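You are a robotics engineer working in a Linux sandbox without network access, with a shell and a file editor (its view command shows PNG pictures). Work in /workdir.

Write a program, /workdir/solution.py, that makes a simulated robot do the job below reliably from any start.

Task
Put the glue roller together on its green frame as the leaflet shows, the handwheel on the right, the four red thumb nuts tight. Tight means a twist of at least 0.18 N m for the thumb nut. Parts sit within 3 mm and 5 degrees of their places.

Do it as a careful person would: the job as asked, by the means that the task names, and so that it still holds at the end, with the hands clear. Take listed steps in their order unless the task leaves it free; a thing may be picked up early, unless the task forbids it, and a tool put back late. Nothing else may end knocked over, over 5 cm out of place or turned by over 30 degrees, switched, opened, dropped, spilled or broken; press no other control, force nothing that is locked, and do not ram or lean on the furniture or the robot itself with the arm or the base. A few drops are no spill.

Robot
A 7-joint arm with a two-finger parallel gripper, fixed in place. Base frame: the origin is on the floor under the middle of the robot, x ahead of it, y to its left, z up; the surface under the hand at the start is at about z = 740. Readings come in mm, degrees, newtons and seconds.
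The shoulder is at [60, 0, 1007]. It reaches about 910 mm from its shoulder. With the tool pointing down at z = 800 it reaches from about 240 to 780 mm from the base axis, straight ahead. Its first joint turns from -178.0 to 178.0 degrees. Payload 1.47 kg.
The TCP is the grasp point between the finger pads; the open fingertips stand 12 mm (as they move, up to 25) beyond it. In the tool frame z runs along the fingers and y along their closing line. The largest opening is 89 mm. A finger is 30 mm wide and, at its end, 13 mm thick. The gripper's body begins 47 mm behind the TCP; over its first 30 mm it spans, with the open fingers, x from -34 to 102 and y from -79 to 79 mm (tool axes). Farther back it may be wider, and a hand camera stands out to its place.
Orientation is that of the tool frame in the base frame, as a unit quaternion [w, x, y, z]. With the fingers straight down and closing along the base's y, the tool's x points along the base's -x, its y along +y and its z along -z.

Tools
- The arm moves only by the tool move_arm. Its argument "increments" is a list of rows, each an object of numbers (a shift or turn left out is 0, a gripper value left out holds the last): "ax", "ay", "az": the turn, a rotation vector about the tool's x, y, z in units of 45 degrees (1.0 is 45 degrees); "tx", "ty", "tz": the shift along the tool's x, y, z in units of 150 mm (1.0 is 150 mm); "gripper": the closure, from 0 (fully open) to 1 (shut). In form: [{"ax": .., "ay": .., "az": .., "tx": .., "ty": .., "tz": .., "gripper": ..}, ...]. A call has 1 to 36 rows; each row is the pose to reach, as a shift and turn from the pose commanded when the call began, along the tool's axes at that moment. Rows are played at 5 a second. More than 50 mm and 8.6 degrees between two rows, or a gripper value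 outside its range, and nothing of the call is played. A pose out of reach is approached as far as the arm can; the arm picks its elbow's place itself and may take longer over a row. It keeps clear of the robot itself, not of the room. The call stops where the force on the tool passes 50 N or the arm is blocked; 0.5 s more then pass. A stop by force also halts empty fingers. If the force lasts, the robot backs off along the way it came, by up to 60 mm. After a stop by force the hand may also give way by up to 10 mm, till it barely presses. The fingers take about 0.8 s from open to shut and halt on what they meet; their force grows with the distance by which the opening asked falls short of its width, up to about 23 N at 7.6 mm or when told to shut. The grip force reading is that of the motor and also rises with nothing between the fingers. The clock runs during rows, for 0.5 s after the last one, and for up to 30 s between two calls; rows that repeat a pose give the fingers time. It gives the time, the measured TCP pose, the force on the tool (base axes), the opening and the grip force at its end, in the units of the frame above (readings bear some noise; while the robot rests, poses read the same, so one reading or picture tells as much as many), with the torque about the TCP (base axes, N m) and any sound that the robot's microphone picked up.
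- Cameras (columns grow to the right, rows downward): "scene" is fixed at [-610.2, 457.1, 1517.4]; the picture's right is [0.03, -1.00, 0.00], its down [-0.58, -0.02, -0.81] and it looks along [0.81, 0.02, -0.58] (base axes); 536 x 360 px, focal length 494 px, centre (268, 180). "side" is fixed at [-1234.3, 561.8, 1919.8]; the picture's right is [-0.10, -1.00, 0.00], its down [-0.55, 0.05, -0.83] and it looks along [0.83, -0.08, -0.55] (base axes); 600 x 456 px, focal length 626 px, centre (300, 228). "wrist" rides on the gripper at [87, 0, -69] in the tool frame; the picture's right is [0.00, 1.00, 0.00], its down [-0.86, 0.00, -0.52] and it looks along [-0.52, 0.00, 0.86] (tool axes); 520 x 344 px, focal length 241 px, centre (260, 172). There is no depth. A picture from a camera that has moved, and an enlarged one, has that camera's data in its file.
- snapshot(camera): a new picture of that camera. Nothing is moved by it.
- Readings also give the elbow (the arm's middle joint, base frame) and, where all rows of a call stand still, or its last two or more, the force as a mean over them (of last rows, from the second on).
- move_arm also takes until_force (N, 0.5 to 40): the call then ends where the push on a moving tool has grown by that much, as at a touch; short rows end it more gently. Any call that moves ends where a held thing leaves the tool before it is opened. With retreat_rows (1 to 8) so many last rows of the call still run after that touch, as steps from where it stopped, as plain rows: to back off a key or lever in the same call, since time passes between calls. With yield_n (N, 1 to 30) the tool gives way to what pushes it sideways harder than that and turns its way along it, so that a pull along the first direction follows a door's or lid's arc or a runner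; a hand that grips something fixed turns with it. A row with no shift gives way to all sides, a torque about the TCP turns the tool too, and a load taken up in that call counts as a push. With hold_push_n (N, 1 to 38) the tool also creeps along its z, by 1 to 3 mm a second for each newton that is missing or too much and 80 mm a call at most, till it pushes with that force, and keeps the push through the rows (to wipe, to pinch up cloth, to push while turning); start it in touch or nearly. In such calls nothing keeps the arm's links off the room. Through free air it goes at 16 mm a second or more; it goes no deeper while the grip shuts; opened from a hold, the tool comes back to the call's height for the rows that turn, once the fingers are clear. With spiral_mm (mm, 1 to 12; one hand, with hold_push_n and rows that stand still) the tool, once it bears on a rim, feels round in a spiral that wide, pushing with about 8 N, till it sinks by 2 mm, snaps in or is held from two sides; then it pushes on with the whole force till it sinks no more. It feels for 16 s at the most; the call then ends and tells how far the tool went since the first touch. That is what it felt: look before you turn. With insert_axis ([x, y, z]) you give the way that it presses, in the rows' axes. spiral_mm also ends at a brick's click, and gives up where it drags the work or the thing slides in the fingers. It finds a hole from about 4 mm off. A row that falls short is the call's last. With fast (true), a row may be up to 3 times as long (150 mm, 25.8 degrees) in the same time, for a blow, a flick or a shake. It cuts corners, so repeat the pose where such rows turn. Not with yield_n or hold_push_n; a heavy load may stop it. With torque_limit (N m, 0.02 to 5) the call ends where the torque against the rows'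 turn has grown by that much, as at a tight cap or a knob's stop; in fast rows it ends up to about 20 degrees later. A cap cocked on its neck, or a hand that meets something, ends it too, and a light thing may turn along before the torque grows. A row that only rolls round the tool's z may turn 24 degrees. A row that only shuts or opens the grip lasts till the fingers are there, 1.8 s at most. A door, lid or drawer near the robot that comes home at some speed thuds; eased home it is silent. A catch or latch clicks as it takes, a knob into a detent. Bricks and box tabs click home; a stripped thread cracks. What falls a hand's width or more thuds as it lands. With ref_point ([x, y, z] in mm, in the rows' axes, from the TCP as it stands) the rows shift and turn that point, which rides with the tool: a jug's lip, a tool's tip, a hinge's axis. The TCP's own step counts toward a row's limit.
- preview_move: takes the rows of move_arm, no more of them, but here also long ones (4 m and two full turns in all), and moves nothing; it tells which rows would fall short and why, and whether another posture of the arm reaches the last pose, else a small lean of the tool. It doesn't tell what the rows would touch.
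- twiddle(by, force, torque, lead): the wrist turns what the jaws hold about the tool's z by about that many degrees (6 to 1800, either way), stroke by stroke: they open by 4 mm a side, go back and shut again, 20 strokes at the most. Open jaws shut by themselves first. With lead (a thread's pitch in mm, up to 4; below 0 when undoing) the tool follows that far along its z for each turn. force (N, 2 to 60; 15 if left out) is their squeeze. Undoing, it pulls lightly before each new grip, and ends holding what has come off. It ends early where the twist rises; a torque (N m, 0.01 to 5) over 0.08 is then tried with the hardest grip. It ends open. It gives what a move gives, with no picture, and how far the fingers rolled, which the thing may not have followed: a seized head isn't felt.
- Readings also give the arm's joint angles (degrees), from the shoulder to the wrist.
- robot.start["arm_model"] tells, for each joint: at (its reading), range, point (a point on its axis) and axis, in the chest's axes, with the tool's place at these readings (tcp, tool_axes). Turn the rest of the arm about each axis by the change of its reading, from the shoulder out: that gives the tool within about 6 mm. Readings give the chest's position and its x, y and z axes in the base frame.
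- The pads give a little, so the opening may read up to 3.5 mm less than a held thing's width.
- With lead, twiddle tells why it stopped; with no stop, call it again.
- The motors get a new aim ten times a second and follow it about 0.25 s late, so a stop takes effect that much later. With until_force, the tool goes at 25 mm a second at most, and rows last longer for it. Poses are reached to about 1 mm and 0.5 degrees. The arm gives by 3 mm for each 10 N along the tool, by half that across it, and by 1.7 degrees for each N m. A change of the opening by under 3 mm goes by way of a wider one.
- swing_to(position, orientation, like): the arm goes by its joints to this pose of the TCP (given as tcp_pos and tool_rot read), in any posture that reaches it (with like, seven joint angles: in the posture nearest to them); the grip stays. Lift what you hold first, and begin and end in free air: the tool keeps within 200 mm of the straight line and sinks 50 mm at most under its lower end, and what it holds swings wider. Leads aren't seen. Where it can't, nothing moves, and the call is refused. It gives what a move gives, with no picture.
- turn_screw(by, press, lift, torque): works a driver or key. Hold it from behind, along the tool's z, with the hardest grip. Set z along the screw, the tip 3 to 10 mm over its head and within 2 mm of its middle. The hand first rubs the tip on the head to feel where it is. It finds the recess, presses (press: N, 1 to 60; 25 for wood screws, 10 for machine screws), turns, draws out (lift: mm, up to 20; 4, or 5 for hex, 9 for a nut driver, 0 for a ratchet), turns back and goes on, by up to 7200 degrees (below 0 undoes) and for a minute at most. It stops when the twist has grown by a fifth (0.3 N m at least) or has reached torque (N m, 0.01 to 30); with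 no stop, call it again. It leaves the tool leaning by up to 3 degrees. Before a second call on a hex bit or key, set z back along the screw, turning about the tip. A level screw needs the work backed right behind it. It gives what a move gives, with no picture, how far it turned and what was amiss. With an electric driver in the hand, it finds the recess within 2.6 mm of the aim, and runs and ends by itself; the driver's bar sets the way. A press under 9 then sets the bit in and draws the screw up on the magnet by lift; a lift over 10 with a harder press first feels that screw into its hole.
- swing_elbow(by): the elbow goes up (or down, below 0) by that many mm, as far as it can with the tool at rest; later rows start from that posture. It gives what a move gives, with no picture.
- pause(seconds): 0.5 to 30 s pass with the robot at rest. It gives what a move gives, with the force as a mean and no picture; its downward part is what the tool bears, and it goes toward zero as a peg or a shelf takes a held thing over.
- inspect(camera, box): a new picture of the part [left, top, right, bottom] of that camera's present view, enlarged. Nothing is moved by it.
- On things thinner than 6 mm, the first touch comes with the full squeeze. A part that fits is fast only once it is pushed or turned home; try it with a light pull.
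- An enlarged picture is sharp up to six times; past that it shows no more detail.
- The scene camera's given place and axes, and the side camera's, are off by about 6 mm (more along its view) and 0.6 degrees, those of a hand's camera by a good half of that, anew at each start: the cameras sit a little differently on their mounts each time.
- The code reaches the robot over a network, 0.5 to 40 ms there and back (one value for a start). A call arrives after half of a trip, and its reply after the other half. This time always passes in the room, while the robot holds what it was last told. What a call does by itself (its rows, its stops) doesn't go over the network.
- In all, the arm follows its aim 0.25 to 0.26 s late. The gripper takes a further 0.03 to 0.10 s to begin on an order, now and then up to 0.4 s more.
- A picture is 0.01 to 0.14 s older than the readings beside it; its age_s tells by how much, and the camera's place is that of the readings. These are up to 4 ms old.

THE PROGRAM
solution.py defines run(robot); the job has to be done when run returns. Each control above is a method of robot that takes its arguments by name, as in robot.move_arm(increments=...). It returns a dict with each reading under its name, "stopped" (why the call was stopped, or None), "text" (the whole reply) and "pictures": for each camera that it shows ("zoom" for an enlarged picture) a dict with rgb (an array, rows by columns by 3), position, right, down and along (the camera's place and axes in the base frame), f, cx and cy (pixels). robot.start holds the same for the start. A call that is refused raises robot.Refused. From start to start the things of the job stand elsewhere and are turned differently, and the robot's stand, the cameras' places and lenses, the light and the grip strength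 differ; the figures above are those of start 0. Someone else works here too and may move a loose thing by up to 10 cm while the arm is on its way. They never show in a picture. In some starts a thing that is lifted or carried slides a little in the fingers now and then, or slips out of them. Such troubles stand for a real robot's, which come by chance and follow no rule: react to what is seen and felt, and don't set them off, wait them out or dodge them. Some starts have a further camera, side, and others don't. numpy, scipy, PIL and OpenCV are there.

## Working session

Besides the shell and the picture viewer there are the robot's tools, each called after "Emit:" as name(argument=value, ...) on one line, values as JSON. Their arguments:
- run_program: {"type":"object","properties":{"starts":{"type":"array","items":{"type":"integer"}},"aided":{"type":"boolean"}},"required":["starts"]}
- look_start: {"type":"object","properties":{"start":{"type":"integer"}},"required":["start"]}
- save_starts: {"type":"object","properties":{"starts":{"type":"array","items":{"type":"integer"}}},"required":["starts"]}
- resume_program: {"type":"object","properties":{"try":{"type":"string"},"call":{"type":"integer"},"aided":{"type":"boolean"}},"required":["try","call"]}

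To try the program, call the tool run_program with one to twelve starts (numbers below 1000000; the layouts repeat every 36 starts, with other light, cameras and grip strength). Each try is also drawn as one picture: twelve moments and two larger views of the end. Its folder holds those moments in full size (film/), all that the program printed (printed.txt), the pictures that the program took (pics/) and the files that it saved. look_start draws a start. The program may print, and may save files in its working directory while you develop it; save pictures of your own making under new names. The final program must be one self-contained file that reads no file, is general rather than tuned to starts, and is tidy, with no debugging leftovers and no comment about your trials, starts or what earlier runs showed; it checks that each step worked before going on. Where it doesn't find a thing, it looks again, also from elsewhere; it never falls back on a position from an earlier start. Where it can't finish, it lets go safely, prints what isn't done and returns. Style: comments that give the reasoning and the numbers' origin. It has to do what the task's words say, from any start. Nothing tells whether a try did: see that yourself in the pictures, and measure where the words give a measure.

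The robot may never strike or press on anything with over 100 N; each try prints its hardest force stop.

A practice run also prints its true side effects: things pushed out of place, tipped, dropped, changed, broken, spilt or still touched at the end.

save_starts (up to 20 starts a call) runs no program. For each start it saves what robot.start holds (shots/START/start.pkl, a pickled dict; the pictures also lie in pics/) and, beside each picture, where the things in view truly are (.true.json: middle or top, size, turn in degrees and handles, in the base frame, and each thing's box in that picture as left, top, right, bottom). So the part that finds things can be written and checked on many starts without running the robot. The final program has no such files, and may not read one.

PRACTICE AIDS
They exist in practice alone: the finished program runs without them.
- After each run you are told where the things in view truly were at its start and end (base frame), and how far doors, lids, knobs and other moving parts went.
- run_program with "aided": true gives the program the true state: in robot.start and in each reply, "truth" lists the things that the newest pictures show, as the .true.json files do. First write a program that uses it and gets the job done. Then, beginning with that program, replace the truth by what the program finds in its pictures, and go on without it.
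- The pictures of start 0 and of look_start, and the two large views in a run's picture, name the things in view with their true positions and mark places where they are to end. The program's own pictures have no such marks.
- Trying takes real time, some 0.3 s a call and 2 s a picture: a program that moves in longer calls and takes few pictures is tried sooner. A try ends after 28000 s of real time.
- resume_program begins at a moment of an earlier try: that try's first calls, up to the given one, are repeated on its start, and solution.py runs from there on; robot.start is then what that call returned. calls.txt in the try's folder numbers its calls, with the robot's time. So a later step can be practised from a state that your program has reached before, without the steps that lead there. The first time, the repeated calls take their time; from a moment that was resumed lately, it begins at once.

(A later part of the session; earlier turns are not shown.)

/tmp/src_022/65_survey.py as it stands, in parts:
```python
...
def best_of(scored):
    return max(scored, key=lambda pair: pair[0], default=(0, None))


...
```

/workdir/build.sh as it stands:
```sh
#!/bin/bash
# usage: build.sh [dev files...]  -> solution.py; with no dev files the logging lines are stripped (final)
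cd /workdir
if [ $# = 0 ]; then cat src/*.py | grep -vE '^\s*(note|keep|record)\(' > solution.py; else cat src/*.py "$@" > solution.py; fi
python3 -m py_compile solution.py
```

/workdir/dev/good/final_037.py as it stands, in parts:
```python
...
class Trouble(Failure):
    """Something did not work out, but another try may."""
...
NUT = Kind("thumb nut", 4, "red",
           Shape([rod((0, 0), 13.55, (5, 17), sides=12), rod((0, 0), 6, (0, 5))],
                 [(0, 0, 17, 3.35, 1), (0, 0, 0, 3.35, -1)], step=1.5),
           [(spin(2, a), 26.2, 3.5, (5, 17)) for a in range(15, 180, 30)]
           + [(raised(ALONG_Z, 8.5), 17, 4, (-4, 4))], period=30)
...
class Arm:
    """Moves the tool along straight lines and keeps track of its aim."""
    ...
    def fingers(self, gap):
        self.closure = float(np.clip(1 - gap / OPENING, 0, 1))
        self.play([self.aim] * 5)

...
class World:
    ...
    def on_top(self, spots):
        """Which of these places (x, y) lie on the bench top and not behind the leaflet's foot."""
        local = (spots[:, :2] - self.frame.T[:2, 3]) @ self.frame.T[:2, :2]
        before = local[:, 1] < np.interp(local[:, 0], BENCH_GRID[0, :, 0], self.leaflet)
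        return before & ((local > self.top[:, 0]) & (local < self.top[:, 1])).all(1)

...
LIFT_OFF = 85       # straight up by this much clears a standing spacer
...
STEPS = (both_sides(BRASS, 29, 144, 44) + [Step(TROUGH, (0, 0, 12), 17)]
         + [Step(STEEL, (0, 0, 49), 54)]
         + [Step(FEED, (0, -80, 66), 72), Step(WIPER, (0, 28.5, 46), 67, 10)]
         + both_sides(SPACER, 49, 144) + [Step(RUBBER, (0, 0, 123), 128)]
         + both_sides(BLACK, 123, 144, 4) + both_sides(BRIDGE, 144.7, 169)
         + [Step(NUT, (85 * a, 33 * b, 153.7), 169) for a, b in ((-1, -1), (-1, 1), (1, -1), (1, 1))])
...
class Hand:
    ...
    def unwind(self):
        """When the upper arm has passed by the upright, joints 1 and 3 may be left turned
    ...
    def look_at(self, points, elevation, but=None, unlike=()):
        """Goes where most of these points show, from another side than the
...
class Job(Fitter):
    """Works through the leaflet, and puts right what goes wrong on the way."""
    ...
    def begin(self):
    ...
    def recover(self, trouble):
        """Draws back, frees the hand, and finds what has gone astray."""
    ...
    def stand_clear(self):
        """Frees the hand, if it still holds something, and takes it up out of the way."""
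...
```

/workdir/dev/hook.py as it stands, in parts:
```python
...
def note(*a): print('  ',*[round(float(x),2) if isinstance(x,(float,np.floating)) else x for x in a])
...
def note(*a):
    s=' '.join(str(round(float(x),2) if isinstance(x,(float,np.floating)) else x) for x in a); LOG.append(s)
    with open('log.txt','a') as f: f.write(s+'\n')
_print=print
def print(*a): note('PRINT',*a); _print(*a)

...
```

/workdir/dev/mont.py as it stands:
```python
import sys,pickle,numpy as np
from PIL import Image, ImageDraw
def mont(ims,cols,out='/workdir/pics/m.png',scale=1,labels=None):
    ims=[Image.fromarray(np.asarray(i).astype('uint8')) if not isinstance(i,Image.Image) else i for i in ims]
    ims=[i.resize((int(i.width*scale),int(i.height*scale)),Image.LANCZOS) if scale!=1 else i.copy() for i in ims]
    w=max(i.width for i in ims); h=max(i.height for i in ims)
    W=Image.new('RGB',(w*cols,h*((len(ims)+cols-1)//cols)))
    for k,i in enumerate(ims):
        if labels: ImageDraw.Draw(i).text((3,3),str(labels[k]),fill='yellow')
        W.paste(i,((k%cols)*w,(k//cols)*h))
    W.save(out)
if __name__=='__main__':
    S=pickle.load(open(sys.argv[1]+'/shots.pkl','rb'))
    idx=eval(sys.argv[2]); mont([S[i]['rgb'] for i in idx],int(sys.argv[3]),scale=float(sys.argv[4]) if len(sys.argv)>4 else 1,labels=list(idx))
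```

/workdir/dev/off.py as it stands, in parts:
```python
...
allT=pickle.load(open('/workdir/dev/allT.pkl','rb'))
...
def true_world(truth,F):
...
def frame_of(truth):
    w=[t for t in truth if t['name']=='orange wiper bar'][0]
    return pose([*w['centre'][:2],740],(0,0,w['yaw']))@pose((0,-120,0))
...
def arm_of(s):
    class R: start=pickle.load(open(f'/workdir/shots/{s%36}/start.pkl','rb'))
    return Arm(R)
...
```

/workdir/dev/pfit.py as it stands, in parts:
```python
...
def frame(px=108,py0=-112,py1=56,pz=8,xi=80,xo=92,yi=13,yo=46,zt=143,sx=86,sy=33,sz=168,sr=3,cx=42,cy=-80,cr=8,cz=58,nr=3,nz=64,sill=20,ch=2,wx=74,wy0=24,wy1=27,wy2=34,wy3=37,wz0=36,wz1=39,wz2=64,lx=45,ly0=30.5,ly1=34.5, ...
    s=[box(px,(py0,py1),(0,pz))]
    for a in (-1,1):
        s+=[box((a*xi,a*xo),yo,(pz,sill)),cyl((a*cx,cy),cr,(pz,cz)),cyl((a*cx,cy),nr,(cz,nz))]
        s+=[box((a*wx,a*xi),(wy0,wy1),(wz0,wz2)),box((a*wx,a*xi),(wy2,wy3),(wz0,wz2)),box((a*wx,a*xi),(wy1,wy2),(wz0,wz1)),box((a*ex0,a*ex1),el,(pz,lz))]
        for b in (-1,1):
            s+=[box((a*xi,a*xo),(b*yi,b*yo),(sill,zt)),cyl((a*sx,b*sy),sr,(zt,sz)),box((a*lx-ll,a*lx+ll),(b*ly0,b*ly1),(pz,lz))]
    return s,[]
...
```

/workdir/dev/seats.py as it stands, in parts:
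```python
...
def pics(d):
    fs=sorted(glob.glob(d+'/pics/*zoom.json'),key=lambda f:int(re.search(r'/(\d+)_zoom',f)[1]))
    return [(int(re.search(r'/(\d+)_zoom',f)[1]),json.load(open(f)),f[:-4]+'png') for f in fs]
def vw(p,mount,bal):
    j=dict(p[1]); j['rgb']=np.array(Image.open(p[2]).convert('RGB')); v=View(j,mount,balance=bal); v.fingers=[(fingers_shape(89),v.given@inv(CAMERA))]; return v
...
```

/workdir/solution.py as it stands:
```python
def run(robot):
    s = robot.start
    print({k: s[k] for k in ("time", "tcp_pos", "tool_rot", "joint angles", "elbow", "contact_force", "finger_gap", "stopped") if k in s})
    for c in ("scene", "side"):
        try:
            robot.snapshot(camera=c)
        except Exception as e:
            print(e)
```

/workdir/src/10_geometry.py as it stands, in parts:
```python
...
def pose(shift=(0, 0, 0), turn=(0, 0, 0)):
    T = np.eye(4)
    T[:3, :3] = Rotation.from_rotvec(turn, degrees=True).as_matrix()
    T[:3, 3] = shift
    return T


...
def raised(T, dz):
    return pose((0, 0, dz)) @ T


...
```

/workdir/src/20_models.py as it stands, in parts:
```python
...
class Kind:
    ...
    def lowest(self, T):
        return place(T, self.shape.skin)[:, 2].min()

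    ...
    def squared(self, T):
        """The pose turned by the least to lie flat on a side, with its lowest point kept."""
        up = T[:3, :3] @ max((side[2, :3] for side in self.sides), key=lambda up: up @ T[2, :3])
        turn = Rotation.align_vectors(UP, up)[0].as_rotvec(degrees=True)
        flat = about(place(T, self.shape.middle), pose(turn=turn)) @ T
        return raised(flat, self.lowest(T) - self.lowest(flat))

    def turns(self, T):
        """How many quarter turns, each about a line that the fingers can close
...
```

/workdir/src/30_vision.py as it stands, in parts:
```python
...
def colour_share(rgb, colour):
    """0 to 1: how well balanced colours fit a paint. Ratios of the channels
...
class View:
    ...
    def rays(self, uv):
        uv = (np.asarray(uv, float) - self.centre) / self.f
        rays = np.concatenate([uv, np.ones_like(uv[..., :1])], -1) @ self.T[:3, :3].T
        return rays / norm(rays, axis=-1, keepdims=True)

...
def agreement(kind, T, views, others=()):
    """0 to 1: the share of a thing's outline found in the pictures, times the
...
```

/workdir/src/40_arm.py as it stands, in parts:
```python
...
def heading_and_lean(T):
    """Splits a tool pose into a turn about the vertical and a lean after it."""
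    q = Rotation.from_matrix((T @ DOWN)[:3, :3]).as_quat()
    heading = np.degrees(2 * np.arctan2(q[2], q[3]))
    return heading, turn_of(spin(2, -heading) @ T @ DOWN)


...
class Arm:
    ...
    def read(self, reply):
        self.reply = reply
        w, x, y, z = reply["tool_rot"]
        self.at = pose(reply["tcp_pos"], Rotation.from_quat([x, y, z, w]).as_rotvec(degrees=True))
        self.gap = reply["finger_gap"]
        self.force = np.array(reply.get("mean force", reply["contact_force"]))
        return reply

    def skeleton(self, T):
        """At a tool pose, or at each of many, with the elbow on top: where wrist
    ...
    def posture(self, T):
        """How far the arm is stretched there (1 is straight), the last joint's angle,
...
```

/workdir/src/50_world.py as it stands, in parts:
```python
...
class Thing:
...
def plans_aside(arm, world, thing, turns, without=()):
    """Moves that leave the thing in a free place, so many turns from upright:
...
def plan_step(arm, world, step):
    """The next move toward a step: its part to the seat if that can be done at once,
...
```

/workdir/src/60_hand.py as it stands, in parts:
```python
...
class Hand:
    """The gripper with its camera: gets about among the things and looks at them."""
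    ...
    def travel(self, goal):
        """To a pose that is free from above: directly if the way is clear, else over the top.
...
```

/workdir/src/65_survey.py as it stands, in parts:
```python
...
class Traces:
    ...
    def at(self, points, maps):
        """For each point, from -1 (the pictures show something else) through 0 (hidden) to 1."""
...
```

```bash
cd /workdir; cp dev/good/final_037.py solution.py; grep -n "walls" src/*.py | head -20; sed -n '/def find_walls/,/^    def /p' src/65_survey.py | head -50; cat dev/ttest.py | head -50; cat dev/off.py | head -40; python3 - <<'EOF'
from PIL import Image
fs=['1108','1117','1119','1152','1159','1164']
ims=[Image.open(f'runs/037_start196/pics/{n}_zoom.png').resize((390,258)) for n in fs]
M=Image.new('RGB',(1170,516))
for k,i in enumerate(ims): M.paste(i,(k%3*390,k//3*258))
M.save('/tmp/m196.png')
EOF
```

```text
src/20_models.py:44:    walls = [s for a in SIDES for s in (box(67.7, (26.9 * a, 28.7 * a), (2, 28)),
src/20_models.py:46:    return Shape([box(67.7, 28.7, (0, 2))] + walls, step=2.5, rounded=True)
src/40_arm.py:90:        return (all(offset - crown @ normal > FOREARM_ROOM for normal, offset in space.walls)
src/50_world.py:48:    """Obstacles: points on things, the bench top, and walls (normal, offset)."""
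src/50_world.py:51:    def __init__(self, points, level, walls):
src/50_world.py:52:        self.points, self.level, self.walls = np.asfortranarray(points), level, walls
src/50_world.py:55:        return Space(self.points[norm(self.points[:, :2] - spot[:2], axis=1) < radius], self.level, self.walls)
src/50_world.py:66:        if any((corners @ normal).max() > offset - 2 * margin for normal, offset in self.walls):
src/50_world.py:86:        self.walls = []
src/50_world.py:123:        return Space(np.vstack(points + [self.clutter]), self.level, self.walls)
src/65_survey.py:264:        world.walls = [(sign * F[:3, axis], sign * (F[:3, axis] @ F[:3, 3] + world.top[axis, end]) + 22)
# tumbled things: can the planner re-erect and seat them?
exec(open('/workdir/dev/off.py').read())
import random
rng=np.random.default_rng(int(sys.argv[2]) if len(sys.argv)>2 else 0)
for name in sys.argv[1].split(','):
  kind=eval(name)
  for trial in range(int(sys.argv[3]) if len(sys.argv)>3 else 4):
    s=int(rng.integers(36)); arm=arm_of(s); F=frame_of(allT[s]); W=true_world(allT[s],F)
    for t in W.loose():
        if t.kind is FEED and t.T[2,3]>742: t.T[2,3]=757.5
    cand=[st for st in STEPS if st.kind is kind]; st=cand[0]
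    for p in STEPS[:STEPS.index(st)]:
        l=[t for t in W.loose() if t.kind is p.kind]
        if l: l[0].T=F@pose(p.seat); l[0].home=True
    l=[t for t in W.loose() if t.kind is kind]
    if not l: continue
    th=l[0]; W.things=[t for t in W.things if t not in l]
    sides=[P for P in kind.sides if kind.turns(P)] or kind.sides
    for _ in range(200):
        P=sides[rng.integers(len(sides))] if kind is not NUT or rng.random()<.5 else kind.sides[1]
        T=pose((*(th.middle[:2]+rng.normal(0,50,2)),740),(0,0,rng.uniform(0,360)))@P
        sk=place(T,kind.shape.skin); pts=W.space().points
        if W.on_top(sk).all() and min(t.kind.shape.distance(place(inv(t.T),sk)).min() for t in W.things+[W.frame])>1: break
    th.T=T; W.things.append(th); out=[]; t0=time.time()
    for k in range(8):
        try: p,final=plan_step(arm,W,st)
        except Trouble as e: out.append('FAIL'); break
        t=p.thing; ln=lambda T:int(np.degrees(np.arccos(min(1,-T[2,2]))))
        out.append(f"{'' if t is th else t.kind.name[:5]}{t.kind.turns(t.T)}>{'seat' if final else t.kind.turns(p.goal)} c{p.cost:.0f} l{ln(t.T@p.grip.T)}/{ln(p.goal@p.grip.T)}"); t.T=p.goal
        if final: break
    print(name,s,place(inv(F),T[:3,3])[:2].round(),T[2,:3].round(),f'{time.time()-t0:.0f}s',' | '.join(out),flush=True)
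import sys,glob,pickle,time; sys.path.insert(0,'/workdir/dev')
from mont import mont
for f in sorted(glob.glob('/workdir/src/*.py')): exec(compile(open(f).read(),f,'exec'))
np.set_printoptions(suppress=True,precision=2,linewidth=170)
KINDS={k.name:k for k in [BRASS,TROUGH,STEEL,FEED,WIPER,SPACER,RUBBER,BLACK,BRIDGE,NUT]}
allT=pickle.load(open('/workdir/dev/allT.pkl','rb'))
def true_pose(t):
    k=KINDS[t['name']]; return pose(t['centre'],(0,0,t['yaw']))@pose(-k.shape.middle)
def overlay(view,items,scale=1.5,others=(),raw=False):
    im=cv2.resize(np.clip(view.rgb/view.balance,0,255).astype('uint8'),None,fx=scale,fy=scale,interpolation=cv2.INTER_CUBIC)
    for sh,T in items:
        P=place(T,sh.points[sh.edges_seen(place(inv(T),view.eye),900)]); P=P[view.shows(P,others)]
        for q in (view.project(P)+.5)*scale-.5: cv2.circle(im,(int(round(q[0]*8)),int(round(q[1]*8))),5,(255,0,255),-1,cv2.LINE_AA,3)
    return im
def mkview(p,mount=np.eye(4)): return View(p,mount,(fingers_shape(round(p['gap'])),p['at']))
WOODEN_RESTS=[CRADLE,REST_UNDER[WIPER],REST_UNDER[BRIDGE],FEED_REST]
def true_world(truth,F):
    W=World(Thing(FRAME,F))
    for t in truth:
        if t['name'] in KINDS: W.things.append(Thing(KINDS[t['name']],true_pose(t)))
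    for k,p in zip([0,0,1,2,3],[(-280,-80),(-280,5),(0,120),(360,100),(400,-45)]): W.things.append(Thing(WOODEN_RESTS[k],F@pose((*p,0))))
    W.clutter=place(F,[(x,158+z*.305,z) for x in range(-575,-140,5) for z in range(0,295,5)])
    W.walls=[(F[:3,1],F[:3,1]@F[:3,3]+295),(F[:3,0],F[:3,0]@F[:3,3]+726)]
    W.top=np.array([[-620,620],[-160,270.]]); W.leaflet[(BENCH_GRID[0,:,0]>-575)&(BENCH_GRID[0,:,0]<-140)]=158
    W.bench=W.on_top(place(F,BENCH_GRID.reshape(-1,3))).reshape(W.bench.shape); W.bench[cells(place(inv(F),W.space().points))]=False
    return W
def frame_of(truth):
    w=[t for t in truth if t['name']=='orange wiper bar'][0]
    return pose([*w['centre'][:2],740],(0,0,w['yaw']))@pose((0,-120,0))
def load_scan(d):
    F,top,walls,clutter,vs=pickle.load(open(d+'/scan.pkl','rb')); views=[]
    for x in vs:
        v=View.__new__(View); v.__dict__.update(x); v.rgb=(x['rgb']*v.balance).astype(np.float32); v.fingers=[(fingers_shape(89),x['fingers'])]; v.maps={}; views.append(v)
    W=World(Thing(FRAME,F)); W.top,W.walls,W.clutter=top,walls,clutter
    h=Surveyor.__new__(Surveyor); h.world=W; h.map_bench(views); h.map_leaflet()
    return W,views
import json
from PIL import Image
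ALLK={k.name:k for k in PARTS+[FRAME]+WOODEN_RESTS}
def load_world(path):
```

View /tmp/m196.png

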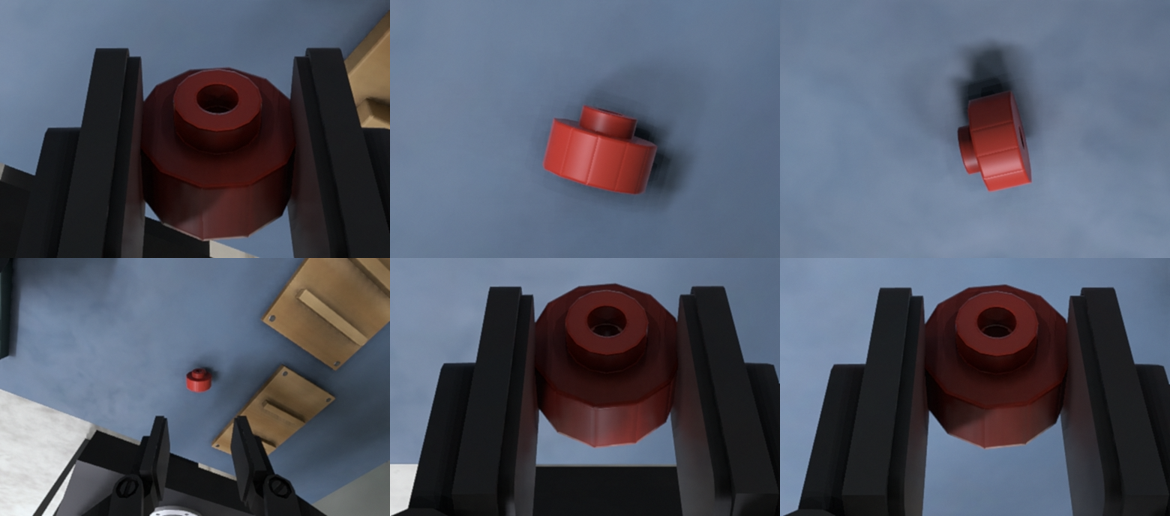

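```bash
cd /workdir; sed -n 255,270p src/65_survey.py; sed -n '/^def arm_of/,/^def /p' dev/off.py; cat > /tmp/r196.py <<'EOF'
exec(open('/workdir/dev/seats.py').read())
d='/workdir/runs/037_start196'; s=16
F=frame_of(allT[s]); ps={p[0]:p for p in pics(d)}; bal=vw(pics(d)[0],np.eye(4),None).balance
vs=[vw(ps[k],np.eye(4),bal) for k in (1117,1119)]
P=[]
for v in vs:
    m=colour_share(v.rgb,'red')>.5; uv=np.argwhere(m).mean(0)[::-1]; r=v.rays(uv[None])[0]; P.append(v.eye+r*(753-v.eye[2])/r[2])
c=np.mean(P,0); print(P)
best=[]
for side in NUT.sides:
  if NUT.turns(side)==1:
    for h in range(0,360,30):
        T=fit(NUT.shape,pose((*c[:2],740),(0,0,h))@side,vs,(6,4,3,2,1),TUMBLED); best.append((agreement(NUT,T,vs) or 0,T))
m,T=best_of(best); print(m,T.round(2)); T=NUT.squared(T); T=raised(T,740-NUT.lowest(T))
arm=arm_of(s); W=true_world(allT[s],F); W.things=[t for t in W.things if not t.kind.handles]
for p in STEPS[:-1]: t=Thing(p.kind,F@pose(p.seat)); t.home=True; W.things.append(t)
n=Thing(NUT,T); n.examined=True; W.things.append(n)
for k in range(4):
    p,fin=plan_step(arm,W,STEPS[-1]); G=T@p.grip.T
    for nm,X in(('take',G),('up',raised(G,85)),('goal',p.goal@p.grip.T)):
        w,e,_=arm.skeleton(X); h,l=heading_and_lean(X)
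        print(k,nm,X[:3,3].round(),'z',X[:3,2].round(2),'wrist',(w+arm.shoulder).round(),'elbow',(e+arm.shoulder).round(),np.array(arm.posture(X)).round(2))
    n.failed.append(p.grip.T)
pickle.dump((T,),open('/tmp/nut196.pkl','wb'))
EOF
python3 /tmp/r196.py
```

```text
            world.bench |= ((uv > 0) & (uv < view.size - 1)).all(-1) & (colour_share(view.sample(uv), "bench") > .5)
        solid = cv2.morphologyEx(world.bench.astype(np.uint8), cv2.MORPH_OPEN, np.ones((3, 3)))
        if not solid.any():
            raise Trouble("no bench is to be seen round the frame")
        columns, rows = solid.sum(0), solid.sum(1)
        xs, ys = BENCH_GRID[0, columns > columns.max() / 4, 0], BENCH_GRID[rows > rows.max() / 4, 0, 1]
        world.top = np.array([[xs.min(), xs.max()], [ys.min(), ys.max()]])
        # The bench may stand against a wall at its back and ends, 25 mm off.
        F = world.frame.T
        world.walls = [(sign * F[:3, axis], sign * (F[:3, axis] @ F[:3, 3] + world.top[axis, end]) + 22)
                       for axis, end, sign in ((0, 0, -1), (0, 1, 1), (1, 1, 1))]

    def scan(self, around=0, extent=np.inf):
        """Pictures of the bench from above, both ways from that x of the frame's."""
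        world, views = self.world, []
        F = world.frame.T
def arm_of(s):
    class R: start=pickle.load(open(f'/workdir/shots/{s%36}/start.pkl','rb'))
    return Arm(R)
def d6(T): return np.r_[T[:3,3],turn_of(T)].round(1)
[array([379.29, 125.4 , 753.  ]), array([375.62, 133.47, 753.  ])]
0.7702850641815904 [[ -0.28  -0.38  -0.88 385.75]
 [  0.59   0.66  -0.47 133.76]
 [  0.76  -0.65   0.04 753.28]
 [  0.     0.     0.     1.  ]]
0 take [378. 130. 768.] z [-0.  0. -1.] wrist [ 308.  101. 1015.] elbow [ 166.   43. 1306.] [   0.41   -5.5  -114.81   27.69]
0 up [378. 130. 853.] z [-0.  0. -1.] wrist [ 308.  101. 1100.] elbow [  86.   10. 1325.] [  0.44  -5.5  -27.76  46.72]
0 goal [406. 108. 768.] z [-0.  0. -1.] wrist [ 333.   85. 1015.] elbow [ 178.   37. 1301.] [   0.44  -12.65 -124.11   29.5 ]
1 take [378. 130. 771.] z [-0.12  0.23 -0.97] wrist [ 333.   80. 1020.] elbow [ 173.   33. 1304.] [   0.44   57.16 -117.61   36.12]
1 up [378. 130. 856.] z [-0.12  0.23 -0.97] wrist [ 332.   70. 1102.] elbow [  95.    9. 1324.] [  0.46  64.84 -36.51  52.81]
1 goal [394. 168. 771.] z [-0.22 -0.13 -0.97] wrist [ 384.  166. 1029.] elbow [ 195.   69. 1285.] [   0.56   -2.27 -151.38   54.63]
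2 take [385. 117. 772.] z [-0.2   0.37 -0.91] wrist [ 364.   44. 1019.] elbow [ 189.   19. 1298.] [   0.47   44.26 -129.94   46.35]
2 up [385. 117. 857.] z [-0.2   0.37 -0.91] wrist [ 360.   34. 1100.] elbow [ 115.    6. 1321.] [  0.49  52.86 -55.49  60.75]
2 goal [505. -60. 777.] z [ 0.09 -0.   -1.  ] wrist [ 409.  -48. 1016.] elbow [ 213.  -21. 1284.] [   0.54   -8.94 -154.76   31.44]
3 take [365. 123. 768.] z [-0.  0. -1.] wrist [ 294.   94. 1015.] elbow [ 160.   40. 1309.] [   0.39   -5.75 -107.36   26.27]
3 up [365. 123. 853.] z [-0.  0. -1.] wrist [ 294.   94. 1100.] elbow [  74.    5. 1327.] [  0.41  -5.75 -14.77  46.32]
3 goal [393. 100. 768.] z [-0.  0. -1.] wrist [ 320.   79. 1015.] elbow [ 172.   34. 1305.] [   0.42  -13.19 -116.87   28.08]
```

```bash
cd /workdir; cat > /tmp/r196b.py <<'EOF'
exec(open('/workdir/dev/seats.py').read())
d='/workdir/runs/037_start196'; s=16
F=frame_of(allT[s]); ps={p[0]:p for p in pics(d)}
def tool(k):
    j=ps[k][1]; C=np.eye(4); C[:3,0],C[:3,1],C[:3,2],C[:3,3]=j['right'],j['down'],j['along'],j['position']
    U,_,V=np.linalg.svd(C[:3,:3]); C[:3,:3]=U@V
    return C@inv(CAMERA)
T,=pickle.load(open('/tmp/nut196.pkl','rb'))
arm=arm_of(s); W=true_world(allT[s],F); W.things=[t for t in W.things if not t.kind.handles]
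for p in STEPS[:-1]: t=Thing(p.kind,F@pose(p.seat)); t.home=True; W.things.append(t)
n=Thing(NUT,T); n.examined=True; W.things.append(n)
h=Hand.__new__(Hand); h.arm=arm; h.world=W; h.held=None
def show(nm,X):
    w,e,_=arm.skeleton(X); hd,l=heading_and_lean(X)
    print(nm,X[:3,3].round(),'head',round(hd),'z',X[:3,2].round(2),'wrist',(w+arm.shoulder).round(),'elbow',(e+arm.shoulder).round(),np.array(arm.posture(X)).round(2))
def go(X,**o): show('  go',X); arm.aim=X; arm.at=X
arm.go=go; arm.raise_elbow=lambda:None
for k in (1100,1108,1117,1119,1151,1159,1164,1174,1176,1178,1181): show(k,tool(k))
for lean_try in range(1):
    arm.aim=arm.at=tool(1119); arm.gap=40
    h.travel(tool(1151))
# all fresh-grip plans that turn the nut
for i,p in zip(range(5),plans_aside(arm,W,n,0)):
    G=T@p.grip.T; show('turn-take',G); show('turn-goal',p.goal@p.grip.T)
    if i==0: arm.aim=arm.at=tool(1119); h.travel(raised(G,85))
EOF
python3 /tmp/r196b.py
```

```text
1100 [478. 201. 856.] head 208 z [-0.05  0.11 -0.99] wrist [ 417.  152. 1102.] elbow [ 168.   46. 1299.] [   0.62   -9.59 -117.5    54.26]
1108 [384. 134. 857.] head 210 z [ 0. -0. -1.] wrist [ 313.  105. 1103.] elbow [  88.   11. 1325.] [  0.45  -7.13 -29.82  47.72]
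1117 [346.  96. 871.] head 225 z [ 0.17  0.17 -0.97] wrist [ 229.   49. 1096.] elbow [   3.  -17. 1324.] [  0.3  -37.87  59.15  34.15]
1119 [383. 122. 880.] head 105 z [-0.06  0.21 -0.98] wrist [ 321.   65. 1124.] elbow [  68.    2. 1326.] [ 0.45 79.44 -8.39 53.47]
1151 [381. 132. 852.] head 210 z [ 0. -0. -1.] wrist [ 310.  104. 1099.] elbow [  88.   12. 1325.] [  0.44  -7.56 -30.74  46.68]
1159 [394. 158. 851.] head 180 z [ 0.  0. -1.] wrist [ 324.  125. 1097.] elbow [ 105.   21. 1322.] [  0.47  25.45 -50.    46.99]
1164 [477. 193. 851.] head 210 z [ 0. -0. -1.] wrist [ 408.  161. 1097.] elbow [ 166.   49. 1299.] [   0.61   -5.17 -117.22   52.77]
1174 [433. 166. 870.] head 210 z [ 0.21  0.12 -0.97] wrist [ 312.  110. 1091.] elbow [  98.   16. 1324.] [  0.44  -9.12 -41.29  30.85]
1176 [479. 183. 879.] head 105 z [-0.06  0.21 -0.98] wrist [ 419.  118. 1122.] elbow [ 154.   31. 1306.] [  0.61  84.83 -98.98  57.06]
1178 [490. 188. 879.] head 165 z [-0.26  0.07 -0.96] wrist [ 484.  148. 1134.] elbow [ 197.   48. 1282.] [   0.72   31.35 -145.08   76.95]
1181 [485. 198. 852.] head 202 z [ 0. -0. -1.] wrist [ 415.  166. 1099.] elbow [ 171.   52. 1297.] [   0.62    3.16 -122.74   53.59]
  go [381. 132. 852.] head 210 z [ 0. -0. -1.] wrist [ 310.  104. 1099.] elbow [  88.   12. 1325.] [  0.44  -7.56 -30.74  46.68]
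```

```bash
cd /workdir; sed -n '/    def examine/,/^    def /p' src/65_survey.py | head -45; cat > dev/phantom.py <<'EOF'

# dev test: approaches to a make-believe tumbled nut close to the robot, logging the elbow
_read3=Arm.read; WALLS=[]
def _read4(self,reply):
    r=_read3(self,reply)
    if WALLS:
        e=np.array(reply['elbow']); d=min(o-e@n for n,o in WALLS)
        if d<170 or 'outside' in (reply.get('stopped') or ''): note('ELBOW',round(d),e.round(),'tcp',self.at[:3,3].round(),'z',self.at[:3,2].round(2),np.round(reply['joint angles']),np.array(self.posture(self.at)).round(2),(reply.get('stopped') or '')[:75])
    return r
Arm.read=_read4
def _run(robot):
    job=Job(robot); job.begin(); W=job.world; arm=job.arm; F=W.frame.T; WALLS[:]=W.walls
    note('walls',[(n.round(2),round(o)) for n,o in W.walls])
    rng=np.random.default_rng(int(abs(job.mount[0,3])*1e4)); t0=time.time(); N=Counter()
    real=W.things; W.things=[t for t in real if not t.kind.handles]
    for p in STEPS[:-1]: t=Thing(p.kind,F@pose(p.seat)); t.home=True; W.things.append(t)
    base=list(W.things)
    while time.time()-t0<900:
        c=np.array([379,129])+rng.normal(0,25,2)*[1,1.6]
        T=pose((*c,740),(0,0,rng.uniform(0,360)))@[s for s in NUT.sides if NUT.turns(s)][rng.integers(2)]
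        n=Thing(NUT,T); n.examined=True; W.things=base+[n]
        if not W.on_top(n.skin).all(): continue
        try:
            job.unwind(); views=[]
            for e in (80,45): views.append(job.look_at(n.skin,e,n,views))
            job.unwind()
            plan,_=plan_step(arm,W,STEPS[-1]); G=T@plan.grip.T; H=plan.goal@plan.grip.T
            if not plan.grip.width: continue
            note('SAMPLE',c.round(),NUT.turns(T),'take',G[:3,2].round(2),'goal',H[:3,3].round(),H[:3,2].round(2)); N['samples']+=1
            W.things=real+base
            arm.fingers(40); job.travel(raised(G,LIFT_OFF)); job.travel(raised(H,LIFT_OFF))
        except Trouble as e:
            note('TROUBLE',str(e)[:100]); N[str(e)[-60:] if 'outside' not in str(e) else 'outside']+=1
            try: job.recover(Trouble(''))
            except Trouble: pass
    _print(dict(N)); W.things=real; job.stand_clear()
EOF
./build.sh dev/hook.py dev/phantom.py
```

```text
    def examine(self, thing, least=GOOD - .1):
        """Measures where a thing lies from close by, from above and at a slant."""
        world, kind, others = self.world, thing.kind, self.world.bodies(thing)
        points = thing.skin
        if thing.strayed:  # its place is known only roughly
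            points = np.vstack([points + (x, y, 0) for x, y in ring((0, 0), 12, 4)])
        views = [self.look_at(points, 85, thing)]
        views.append(self.look_at(points, 58, thing, views))
        match, T = refine(kind, thing.T, views, others, tilted=True)
        if thing.strayed or match < GOOD:
            views.append(self.look_at(points, 55, thing, views))
            record('stray', self, thing, views)
            _, T = Traces(world, kind, views, thing).best_pose(
                thing.middle, 30, refine(kind, T, views, others)[1], 1.05 if thing.strayed else 1.25)
            match = agreement(kind, T, views, others) or 0
        note('examined', kind.name, d6(inv(thing.T) @ T), match, len(views), d6(inv(world.frame.T) @ T), kind.turns(T)); keep(views[1], [(thing.kind.shape, T)], 'examine', others)
        if match < least:
            raise Lost([thing], f"the {kind.name} is not where it was seen")
        thing.T = raised(T, max(world.level - kind.lowest(T), 0))
        thing.examined, thing.strayed = True, False
        if kind is FEED:  # small parts may peep out from under it
            search(world, views[:1])

    def find(self, kinds, near, fallen=True):
```

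```bash
cd /workdir; sed -i 's/for e in (80,45)/for e in (85,58)/' dev/phantom.py; ./build.sh dev/hook.py dev/phantom.py
```

```text
(no output)
```

Emit:
run_program(starts=[16,52,88,124], aided=true)

```text
start 16: the program ran to its end; ended at 691 s after 186 calls; force stops 0; side effects: none; picture: runs/039_start16/film.png
truly, at the start (base frame, mm): steel glue roller middle [329.0, 688.0, 778.0], turned -90.0 degrees; rubber roller middle [416.0, 700.0, 778.0], turned -90.0 degrees; glue trough middle [490.0, 648.0, 754.0], turned -89.0 degrees; feed table middle [280.0, 25.0, 756.0], turned 95.0 degrees; orange wiper bar middle [530.0, 420.0, 765.0], turned -90.0 degrees; brass bearing block middle [488.0, 404.0, 750.0], turned 150.0 degrees; white spacer block middle [328.0, 270.0, 777.0], turned 94.0 degrees; black bearing block middle [574.0, 323.0, 751.0], turned -65.0 degrees; bridge bar middle [510.0, 85.0, 761.0], turned -90.0 degrees; brass bearing block middle [616.0, 419.0, 750.0], turned -34.0 degrees; white spacer block middle [635.0, 195.0, 777.0], turned 105.0 degrees; black bearing block middle [394.0, -58.0, 751.0], turned 64.0 degrees; bridge bar middle [510.0, 35.0, 761.0], turned -90.0 degrees; thumb nut middle [466.0, 237.0, 748.0], turned 17.0 degrees; thumb nut middle [516.0, 196.0, 748.0], turned 72.0 degrees; thumb nut middle [635.0, 299.0, 748.0], turned 18.0 degrees
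truly, at the end (base frame, mm): steel glue roller middle [329.0, 688.0, 778.0], turned -90.0 degrees; rubber roller middle [416.0, 700.0, 778.0], turned -90.0 degrees; glue trough middle [490.0, 648.0, 754.0], turned -89.0 degrees; feed table middle [280.0, 25.0, 756.0], turned 95.0 degrees; orange wiper bar middle [530.0, 420.0, 765.0], turned -90.0 degrees; brass bearing block middle [488.0, 404.0, 750.0], turned 150.0 degrees; white spacer block middle [328.0, 270.0, 777.0], turned 94.0 degrees; black bearing block middle [574.0, 323.0, 751.0], turned -65.0 degrees; bridge bar middle [510.0, 85.0, 761.0], turned -90.0 degrees; brass bearing block middle [616.0, 419.0, 750.0], turned -34.0 degrees; white spacer block middle [635.0, 195.0, 777.0], turned 105.0 degrees; black bearing block middle [394.0, -58.0, 751.0], turned 64.0 degrees; bridge bar middle [510.0, 35.0, 761.0], turned -90.0 degrees; thumb nut middle [466.0, 237.0, 748.0], turned 17.0 degrees; thumb nut middle [516.0, 196.0, 748.0], turned 72.0 degrees; thumb nut middle [635.0, 299.0, 748.0], turned 18.0 degrees
{'samples': 13}
{'aside': 175, 'swings': 3, 'back': 140} 1105 {'move_arm': (128, 270), 'snapshot': (2, 1), 'inspect': (53, 22), 'swing_elbow': (3, 1)}

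start 52: the program ran to its end; ended at 726 s after 199 calls; force stops 0; side effects: pressed on panel door with the arm or base; picture: runs/039_start52/film.png
truly, at the start (base frame, mm): steel glue roller middle [329.0, 688.0, 778.0], turned -90.0 degrees; rubber roller middle [416.0, 700.0, 778.0], turned -90.0 degrees; glue trough middle [490.0, 648.0, 754.0], turned -89.0 degrees; feed table middle [280.0, 25.0, 756.0], turned 95.0 degrees; orange wiper bar middle [530.0, 420.0, 765.0], turned -90.0 degrees; brass bearing block middle [488.0, 404.0, 750.0], turned 150.0 degrees; white spacer block middle [328.0, 270.0, 777.0], turned 94.0 degrees; black bearing block middle [574.0, 323.0, 751.0], turned -65.0 degrees; bridge bar middle [510.0, 85.0, 761.0], turned -90.0 degrees; brass bearing block middle [616.0, 419.0, 750.0], turned -34.0 degrees; white spacer block middle [635.0, 195.0, 777.0], turned 105.0 degrees; black bearing block middle [394.0, -58.0, 751.0], turned 64.0 degrees; bridge bar middle [510.0, 35.0, 761.0], turned -90.0 degrees; thumb nut middle [466.0, 237.0, 748.0], turned 17.0 degrees; thumb nut middle [516.0, 196.0, 748.0], turned 72.0 degrees; thumb nut middle [635.0, 299.0, 748.0], turned 18.0 degrees
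truly, at the end (base frame, mm): steel glue roller middle [329.0, 688.0, 778.0], turned -90.0 degrees; rubber roller middle [416.0, 700.0, 778.0], turned -90.0 degrees; glue trough middle [490.0, 648.0, 754.0], turned -89.0 degrees; feed table middle [280.0, 25.0, 756.0], turned 95.0 degrees; orange wiper bar middle [530.0, 420.0, 765.0], turned -90.0 degrees; brass bearing block middle [488.0, 404.0, 750.0], turned 150.0 degrees; white spacer block middle [328.0, 270.0, 777.0], turned 94.0 degrees; black bearing block middle [574.0, 323.0, 751.0], turned -65.0 degrees; bridge bar middle [510.0, 85.0, 761.0], turned -90.0 degrees; brass bearing block middle [616.0, 419.0, 750.0], turned -34.0 degrees; white spacer block middle [635.0, 195.0, 777.0], turned 105.0 degrees; black bearing block middle [394.0, -58.0, 751.0], turned 64.0 degrees; bridge bar middle [510.0, 35.0, 761.0], turned -90.0 degrees; thumb nut middle [466.0, 237.0, 748.0], turned 17.0 degrees; thumb nut middle [516.0, 196.0, 748.0], turned 72.0 degrees; thumb nut middle [635.0, 299.0, 748.0], turned 18.0 degrees
{'samples': 16, 'outside': 2}
{'aside': 192, 'swings': 4, 'back': 159} 1117 {'move_arm': (134, 271), 'snapshot': (2, 1), 'inspect': (57, 23), 'swing_elbow': (4, 2), 'swing_to': (2, 1)}

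start 88: the program ran to its end; ended at 704 s after 193 calls; force stops 0; side effects: pressed on panel door with the arm or base; picture: runs/039_start88/film.png
truly, at the start (base frame, mm): steel glue roller middle [329.0, 688.0, 778.0], turned -90.0 degrees; rubber roller middle [416.0, 700.0, 778.0], turned -90.0 degrees; glue trough middle [490.0, 648.0, 754.0], turned -89.0 degrees; feed table middle [280.0, 25.0, 756.0], turned 95.0 degrees; orange wiper bar middle [530.0, 420.0, 765.0], turned -90.0 degrees; brass bearing block middle [488.0, 404.0, 750.0], turned 150.0 degrees; white spacer block middle [328.0, 270.0, 777.0], turned 94.0 degrees; black bearing block middle [574.0, 323.0, 751.0], turned -65.0 degrees; bridge bar middle [510.0, 85.0, 761.0], turned -90.0 degrees; brass bearing block middle [616.0, 419.0, 750.0], turned -34.0 degrees; white spacer block middle [635.0, 195.0, 777.0], turned 105.0 degrees; black bearing block middle [394.0, -58.0, 751.0], turned 64.0 degrees; bridge bar middle [510.0, 35.0, 761.0], turned -90.0 degrees; thumb nut middle [466.0, 237.0, 748.0], turned 17.0 degrees; thumb nut middle [516.0, 196.0, 748.0], turned 72.0 degrees; thumb nut middle [635.0, 299.0, 748.0], turned 18.0 degrees
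truly, at the end (base frame, mm): steel glue roller middle [329.0, 688.0, 778.0], turned -90.0 degrees; rubber roller middle [416.0, 700.0, 778.0], turned -90.0 degrees; glue trough middle [490.0, 648.0, 754.0], turned -89.0 degrees; feed table middle [280.0, 25.0, 756.0], turned 95.0 degrees; orange wiper bar middle [530.0, 420.0, 765.0], turned -90.0 degrees; brass bearing block middle [488.0, 404.0, 750.0], turned 150.0 degrees; white spacer block middle [328.0, 270.0, 777.0], turned 94.0 degrees; black bearing block middle [574.0, 323.0, 751.0], turned -65.0 degrees; bridge bar middle [510.0, 85.0, 761.0], turned -90.0 degrees; brass bearing block middle [616.0, 419.0, 750.0], turned -34.0 degrees; white spacer block middle [635.0, 195.0, 777.0], turned 105.0 degrees; black bearing block middle [394.0, -58.0, 751.0], turned 64.0 degrees; bridge bar middle [510.0, 35.0, 761.0], turned -90.0 degrees; thumb nut middle [466.0, 237.0, 748.0], turned 17.0 degrees; thumb nut middle [516.0, 196.0, 748.0], turned 72.0 degrees; thumb nut middle [635.0, 299.0, 748.0], turned 18.0 degrees
{'samples': 15, 'outside': 1}
{'aside': 186, 'swings': 5, 'back': 138} 1093 {'move_arm': (127, 268), 'snapshot': (2, 1), 'inspect': (58, 25), 'swing_elbow': (5, 3), 'swing_to': (1, 1)}

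start 124: the program ran to its end; ended at 748 s after 213 calls; force stops 0; side effects: none; picture: runs/039_start124/film.png
truly, at the start (base frame, mm): steel glue roller middle [329.0, 688.0, 778.0], turned -90.0 degrees; rubber roller middle [416.0, 700.0, 778.0], turned -90.0 degrees; glue trough middle [490.0, 648.0, 754.0], turned -89.0 degrees; feed table middle [280.0, 25.0, 756.0], turned 95.0 degrees; orange wiper bar middle [530.0, 420.0, 765.0], turned -90.0 degrees; brass bearing block middle [488.0, 404.0, 750.0], turned 150.0 degrees; white spacer block middle [328.0, 270.0, 777.0], turned 94.0 degrees; black bearing block middle [574.0, 323.0, 751.0], turned -65.0 degrees; bridge bar middle [510.0, 85.0, 761.0], turned -90.0 degrees; brass bearing block middle [616.0, 419.0, 750.0], turned -34.0 degrees; white spacer block middle [635.0, 195.0, 777.0], turned 105.0 degrees; black bearing block middle [394.0, -58.0, 751.0], turned 64.0 degrees; bridge bar middle [510.0, 35.0, 761.0], turned -90.0 degrees; thumb nut middle [466.0, 237.0, 748.0], turned 17.0 degrees; thumb nut middle [516.0, 196.0, 748.0], turned 72.0 degrees; thumb nut middle [635.0, 299.0, 748.0], turned 18.0 degrees
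truly, at the end (base frame, mm): steel glue roller middle [329.0, 688.0, 778.0], turned -90.0 degrees; rubber roller middle [416.0, 700.0, 778.0], turned -90.0 degrees; glue trough middle [490.0, 648.0, 754.0], turned -89.0 degrees; feed table middle [280.0, 25.0, 756.0], turned 95.0 degrees; orange wiper bar middle [530.0, 420.0, 765.0], turned -90.0 degrees; brass bearing block middle [488.0, 404.0, 750.0], turned 150.0 degrees; white spacer block middle [328.0, 270.0, 777.0], turned 94.0 degrees; black bearing block middle [574.0, 323.0, 751.0], turned -65.0 degrees; bridge bar middle [510.0, 85.0, 761.0], turned -90.0 degrees; brass bearing block middle [616.0, 419.0, 750.0], turned -34.0 degrees; white spacer block middle [635.0, 195.0, 777.0], turned 105.0 degrees; black bearing block middle [394.0, -58.0, 751.0], turned 64.0 degrees; bridge bar middle [510.0, 35.0, 761.0], turned -90.0 degrees; thumb nut middle [516.0, 196.0, 748.0], turned 72.0 degrees; thumb nut middle [635.0, 299.0, 748.0], turned 18.0 degrees; thumb nut middle [440.0, 145.0, 748.0], turned -121.0 degrees
{'samples': 14}
{'aside': 204, 'swings': 8, 'back': 169} 1049 {'move_arm': (149, 269), 'snapshot': (2, 1), 'inspect': (53, 22), 'swing_elbow': (8, 4), 'swing_to': (1, 2)}
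```

```bash
cd /workdir; grep -h "^walls" runs/039_start52/log.txt | cut -c1-200; for s in 52 88; do echo "--- $s"; dev/L 039_start$s 260 | grep -B7 -A4 "^TROUBLE" | grep -v "^STOP" | cut -c1-250; done
```

```text
walls [(array([0., 1., 0.]), 983), (array([-0., -1., -0.]), 217), (array([ 1., -0.,  0.]), 700)]
--- 52
ELBOW 49 [ 113. -169. 1247.] tcp [402. 140. 870.] z [-0.12 0.33 -0.94] [ 90. -38. -77. 144. -22. 49. 102.] [ 0.49 67.41 -47.26 56.13] stopped in row 6: the arm was blocked; the commanded pose is now the measur
ELBOW 43 [ 150. -174. 1230.] tcp [408. 141. 861.] z [-0.27 0.36 -0.89] [102. -40. -89. 137. -18. 56. 83.] [ 0.55 49.59 -85.88 66.67] stopped in row 5: the arm was blocked; the commanded pose is now the measur
ELBOW 38 [ 166. -180. 1221.] tcp [408. 140. 857.] z [-0.34 0.37 -0.87] [106. -43. -93. 133. -18. 61. 76.] [ 0.58 42.73 -103.4 71.56] 
ELBOW 31 [ 69. -186. 1240.] tcp [310. 149. 864.] z [ 0.26 -0.08 -0.96] [ 81. -45. -45. 165. -56. 57. 95.] [ 0.31 69.64 53.28 38.11] stopped in row 17: the arm was blocked (forearm on something outside); the 
GO FAILED row 17: the arm was blocked (forearm on something outside) from [514.19 -52.47 855.15] ((89.91), ([-0.08, 59.91, -0. ])) to [301.49 156.45 862.22] ((165.0), ([ 0. , 14.2, 0. ])) posture Posture(stretch=(0.30), twist=(67.18), behind=(55.05),
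TROUBLE row 17: the arm was blocked (forearm on something outside); the comm
ELBOW 28 [ 54. -190. 1235.] tcp [311. 148. 901.] z [ 0.26 -0.1 -0.96] [ 79. -48. -38. 161. -48. 63. 91.] [ 0.34 67.03 90.59 49.05] stopped in row 16: the arm was blocked (forearm on something outside); the 
ELBOW 55 [ 80. -162. 1255.] tcp [386. 115. 862.] z [ 0.24 -0.06 -0.97] [ 80. -38. -59. 156. -58. 50. 81.] [ 0.37 49.86 0.87 33.03] 
ELBOW 55 [ 80. -162. 1255.] tcp [386. 115. 862.] z [ 0.24 -0.06 -0.97] [ 80. -38. -59. 156. -58. 50. 81.] [ 0.37 49.89 0.92 33.04] 
ELBOW 77 [ 89. -140. 1269.] tcp [433. 91. 873.] z [ 0. 0.22 -0.98] [ 81. -30. -72. 144. -23. 45. 116.] [ 0.49 87.08 -42.52 50.39] 
SAMPLE [433. 100.] 2 take [-0. 0. -1.] goal [504. -71. 767.] [ 0. 0. -1.]
ELBOW 77 [ 89. -140. 1269.] tcp [433. 91. 873.] z [ 0. 0.22 -0.98] [ 81. -30. -72. 144. -23. 45. 116.] [ 0.49 87.02 -42.54 50.4 ] 
ELBOW 85 [ 123. -133. 1265.] tcp [426. 106. 853.] z [ 0. -0. -1.] [ 95. -30. -78. 143. -39. 51. 83.] [ 0.49 53.73 -57.38 47.91] 
ELBOW 56 [ 116. -162. 1246.] tcp [471. 4. 853.] z [ 0. -0. -1.] [ 91. -35. -87. 136. -44. 55. 48.] [ 0.53 15.81 -81.14 49.64] stopped in row 5: the arm was blocked (forearm on something outside); the c
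GO FAILED row 5: the arm was blocked (forearm on something outside) from [425.32 105.99 852.3 ] ((142.73), ([-0.02, 0.05, -0. ])) to [504.04 -71.47 851.86] ((179.97), ([-0.04, 0.02, 0. ])) posture Posture(stretch=(0.59), twist=(-9.16), behind=(-109.7
TROUBLE row 5: the arm was blocked (forearm on something outside); the comma
ELBOW 55 [ 102. -162. 1253.] tcp [471. 4. 893.] z [ 0. -0. -1.] [ 86. -35. -79. 134. -40. 61. 47.] [ 0.55 15.84 -54.54 57.21] 
ELBOW 150 [ 148. -68. 1282.] tcp [ 311. 325. 1067.] z [ 0. 0. -1.] [119. -26. -54. 114. -21. 83. 19.] [ 0.7 0.02 3.23 88.79] 
ELBOW 153 [ 146. -64. 1283.] tcp [ 309. 326. 1071.] z [-0.01 -0. -1. ] [120. -26. -54. 113. -20. 84. 18.] [ 0.71 -0.28 2.02 90.23] 
swing from [100.3, -18.2, -40.5, 113.4, -11.7, 81.2, 10.3] [ 308.4 325.6 1071. ]
--- 88
ELBOW 131 [ 58. -88. 1292.] tcp [394. 123. 881.] z [-0.06 0.21 -0.98] [ 63. -22. -48. 148. -5. 47. 95.] [ 0.47 78.98 -16.99 54.05] 
ELBOW 136 [ 155. -82. 1276.] tcp [407. 120. 857.] z [-0.4 0.3 -0.87] [ 116. -20. -106. 130. 3. 65. 47.] [ 0.6 34. -111.3 76.97] 
ELBOW 38 [ 39. -180. 1245.] tcp [340. 84. 869.] z [ 0.18 -0.17 -0.97] [ 70. -43. -46. 161. -52. 61. 108.] [ 0.34 82.29 49.73 44.42] 
ELBOW 38 [ 39. -180. 1245.] tcp [340. 84. 869.] z [ 0.17 -0.17 -0.97] [ 70. -43. -46. 161. -52. 61. 108.] [ 0.34 82.45 49.58 44.44] 
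ELBOW 29 [ 27. -189. 1239.] tcp [340. 80. 864.] z [ 0.16 -0.11 -0.98] [ 68. -46. -49. 163. -52. 58. 87.] [ 0.32 57.51 50.5 41.12] stopped in row 5: the arm was blocked (forearm on something outside); the c
GO FAILED row 5: the arm was blocked (forearm on something outside) from [340.07 83.92 868.6 ] ((134.99), ([-0.01, 14.21, 0. ])) to [377.9 57.13 878.42] ((255.00), ([ -0. , -12.8, -0. ])) posture Posture(stretch=(0.46), twist=(-51.3), behind=(-9.21),
TROUBLE row 5: the arm was blocked (forearm on something outside); the comma
ELBOW 17 [ 17. -201. 1223.] tcp [340. 79. 905.] z [ 0.16 -0.11 -0.98] [ 68. -50. -43. 159. -47. 67. 84.] [ 0.36 55.69 89.77 52.24] 
ELBOW 80 [ 77. -138. 1272.] tcp [345. 170. 871.] z [ 0.24 -0.06 -0.97] [ 82. -34. -47. 158. -50. 50. 88.] [ 0.37 63.66 20.16 38.85] 
ELBOW 85 [ 196. -133. 1237.] tcp [395. 168. 879.] z [-0. -0.22 -0.98] [119. -40. -78. 134. -50. 76. -20.] [ 0.54 -51.38 -54.29 62.76] 
ELBOW 144 [ 157. -74. 1278.] tcp [ 311. 325. 1069.] z [ 0. -0. -1.] [123. -28. -56. 113. -23. 84. 20.] [ 0.7 -0.33 2.5 89.64] 
```

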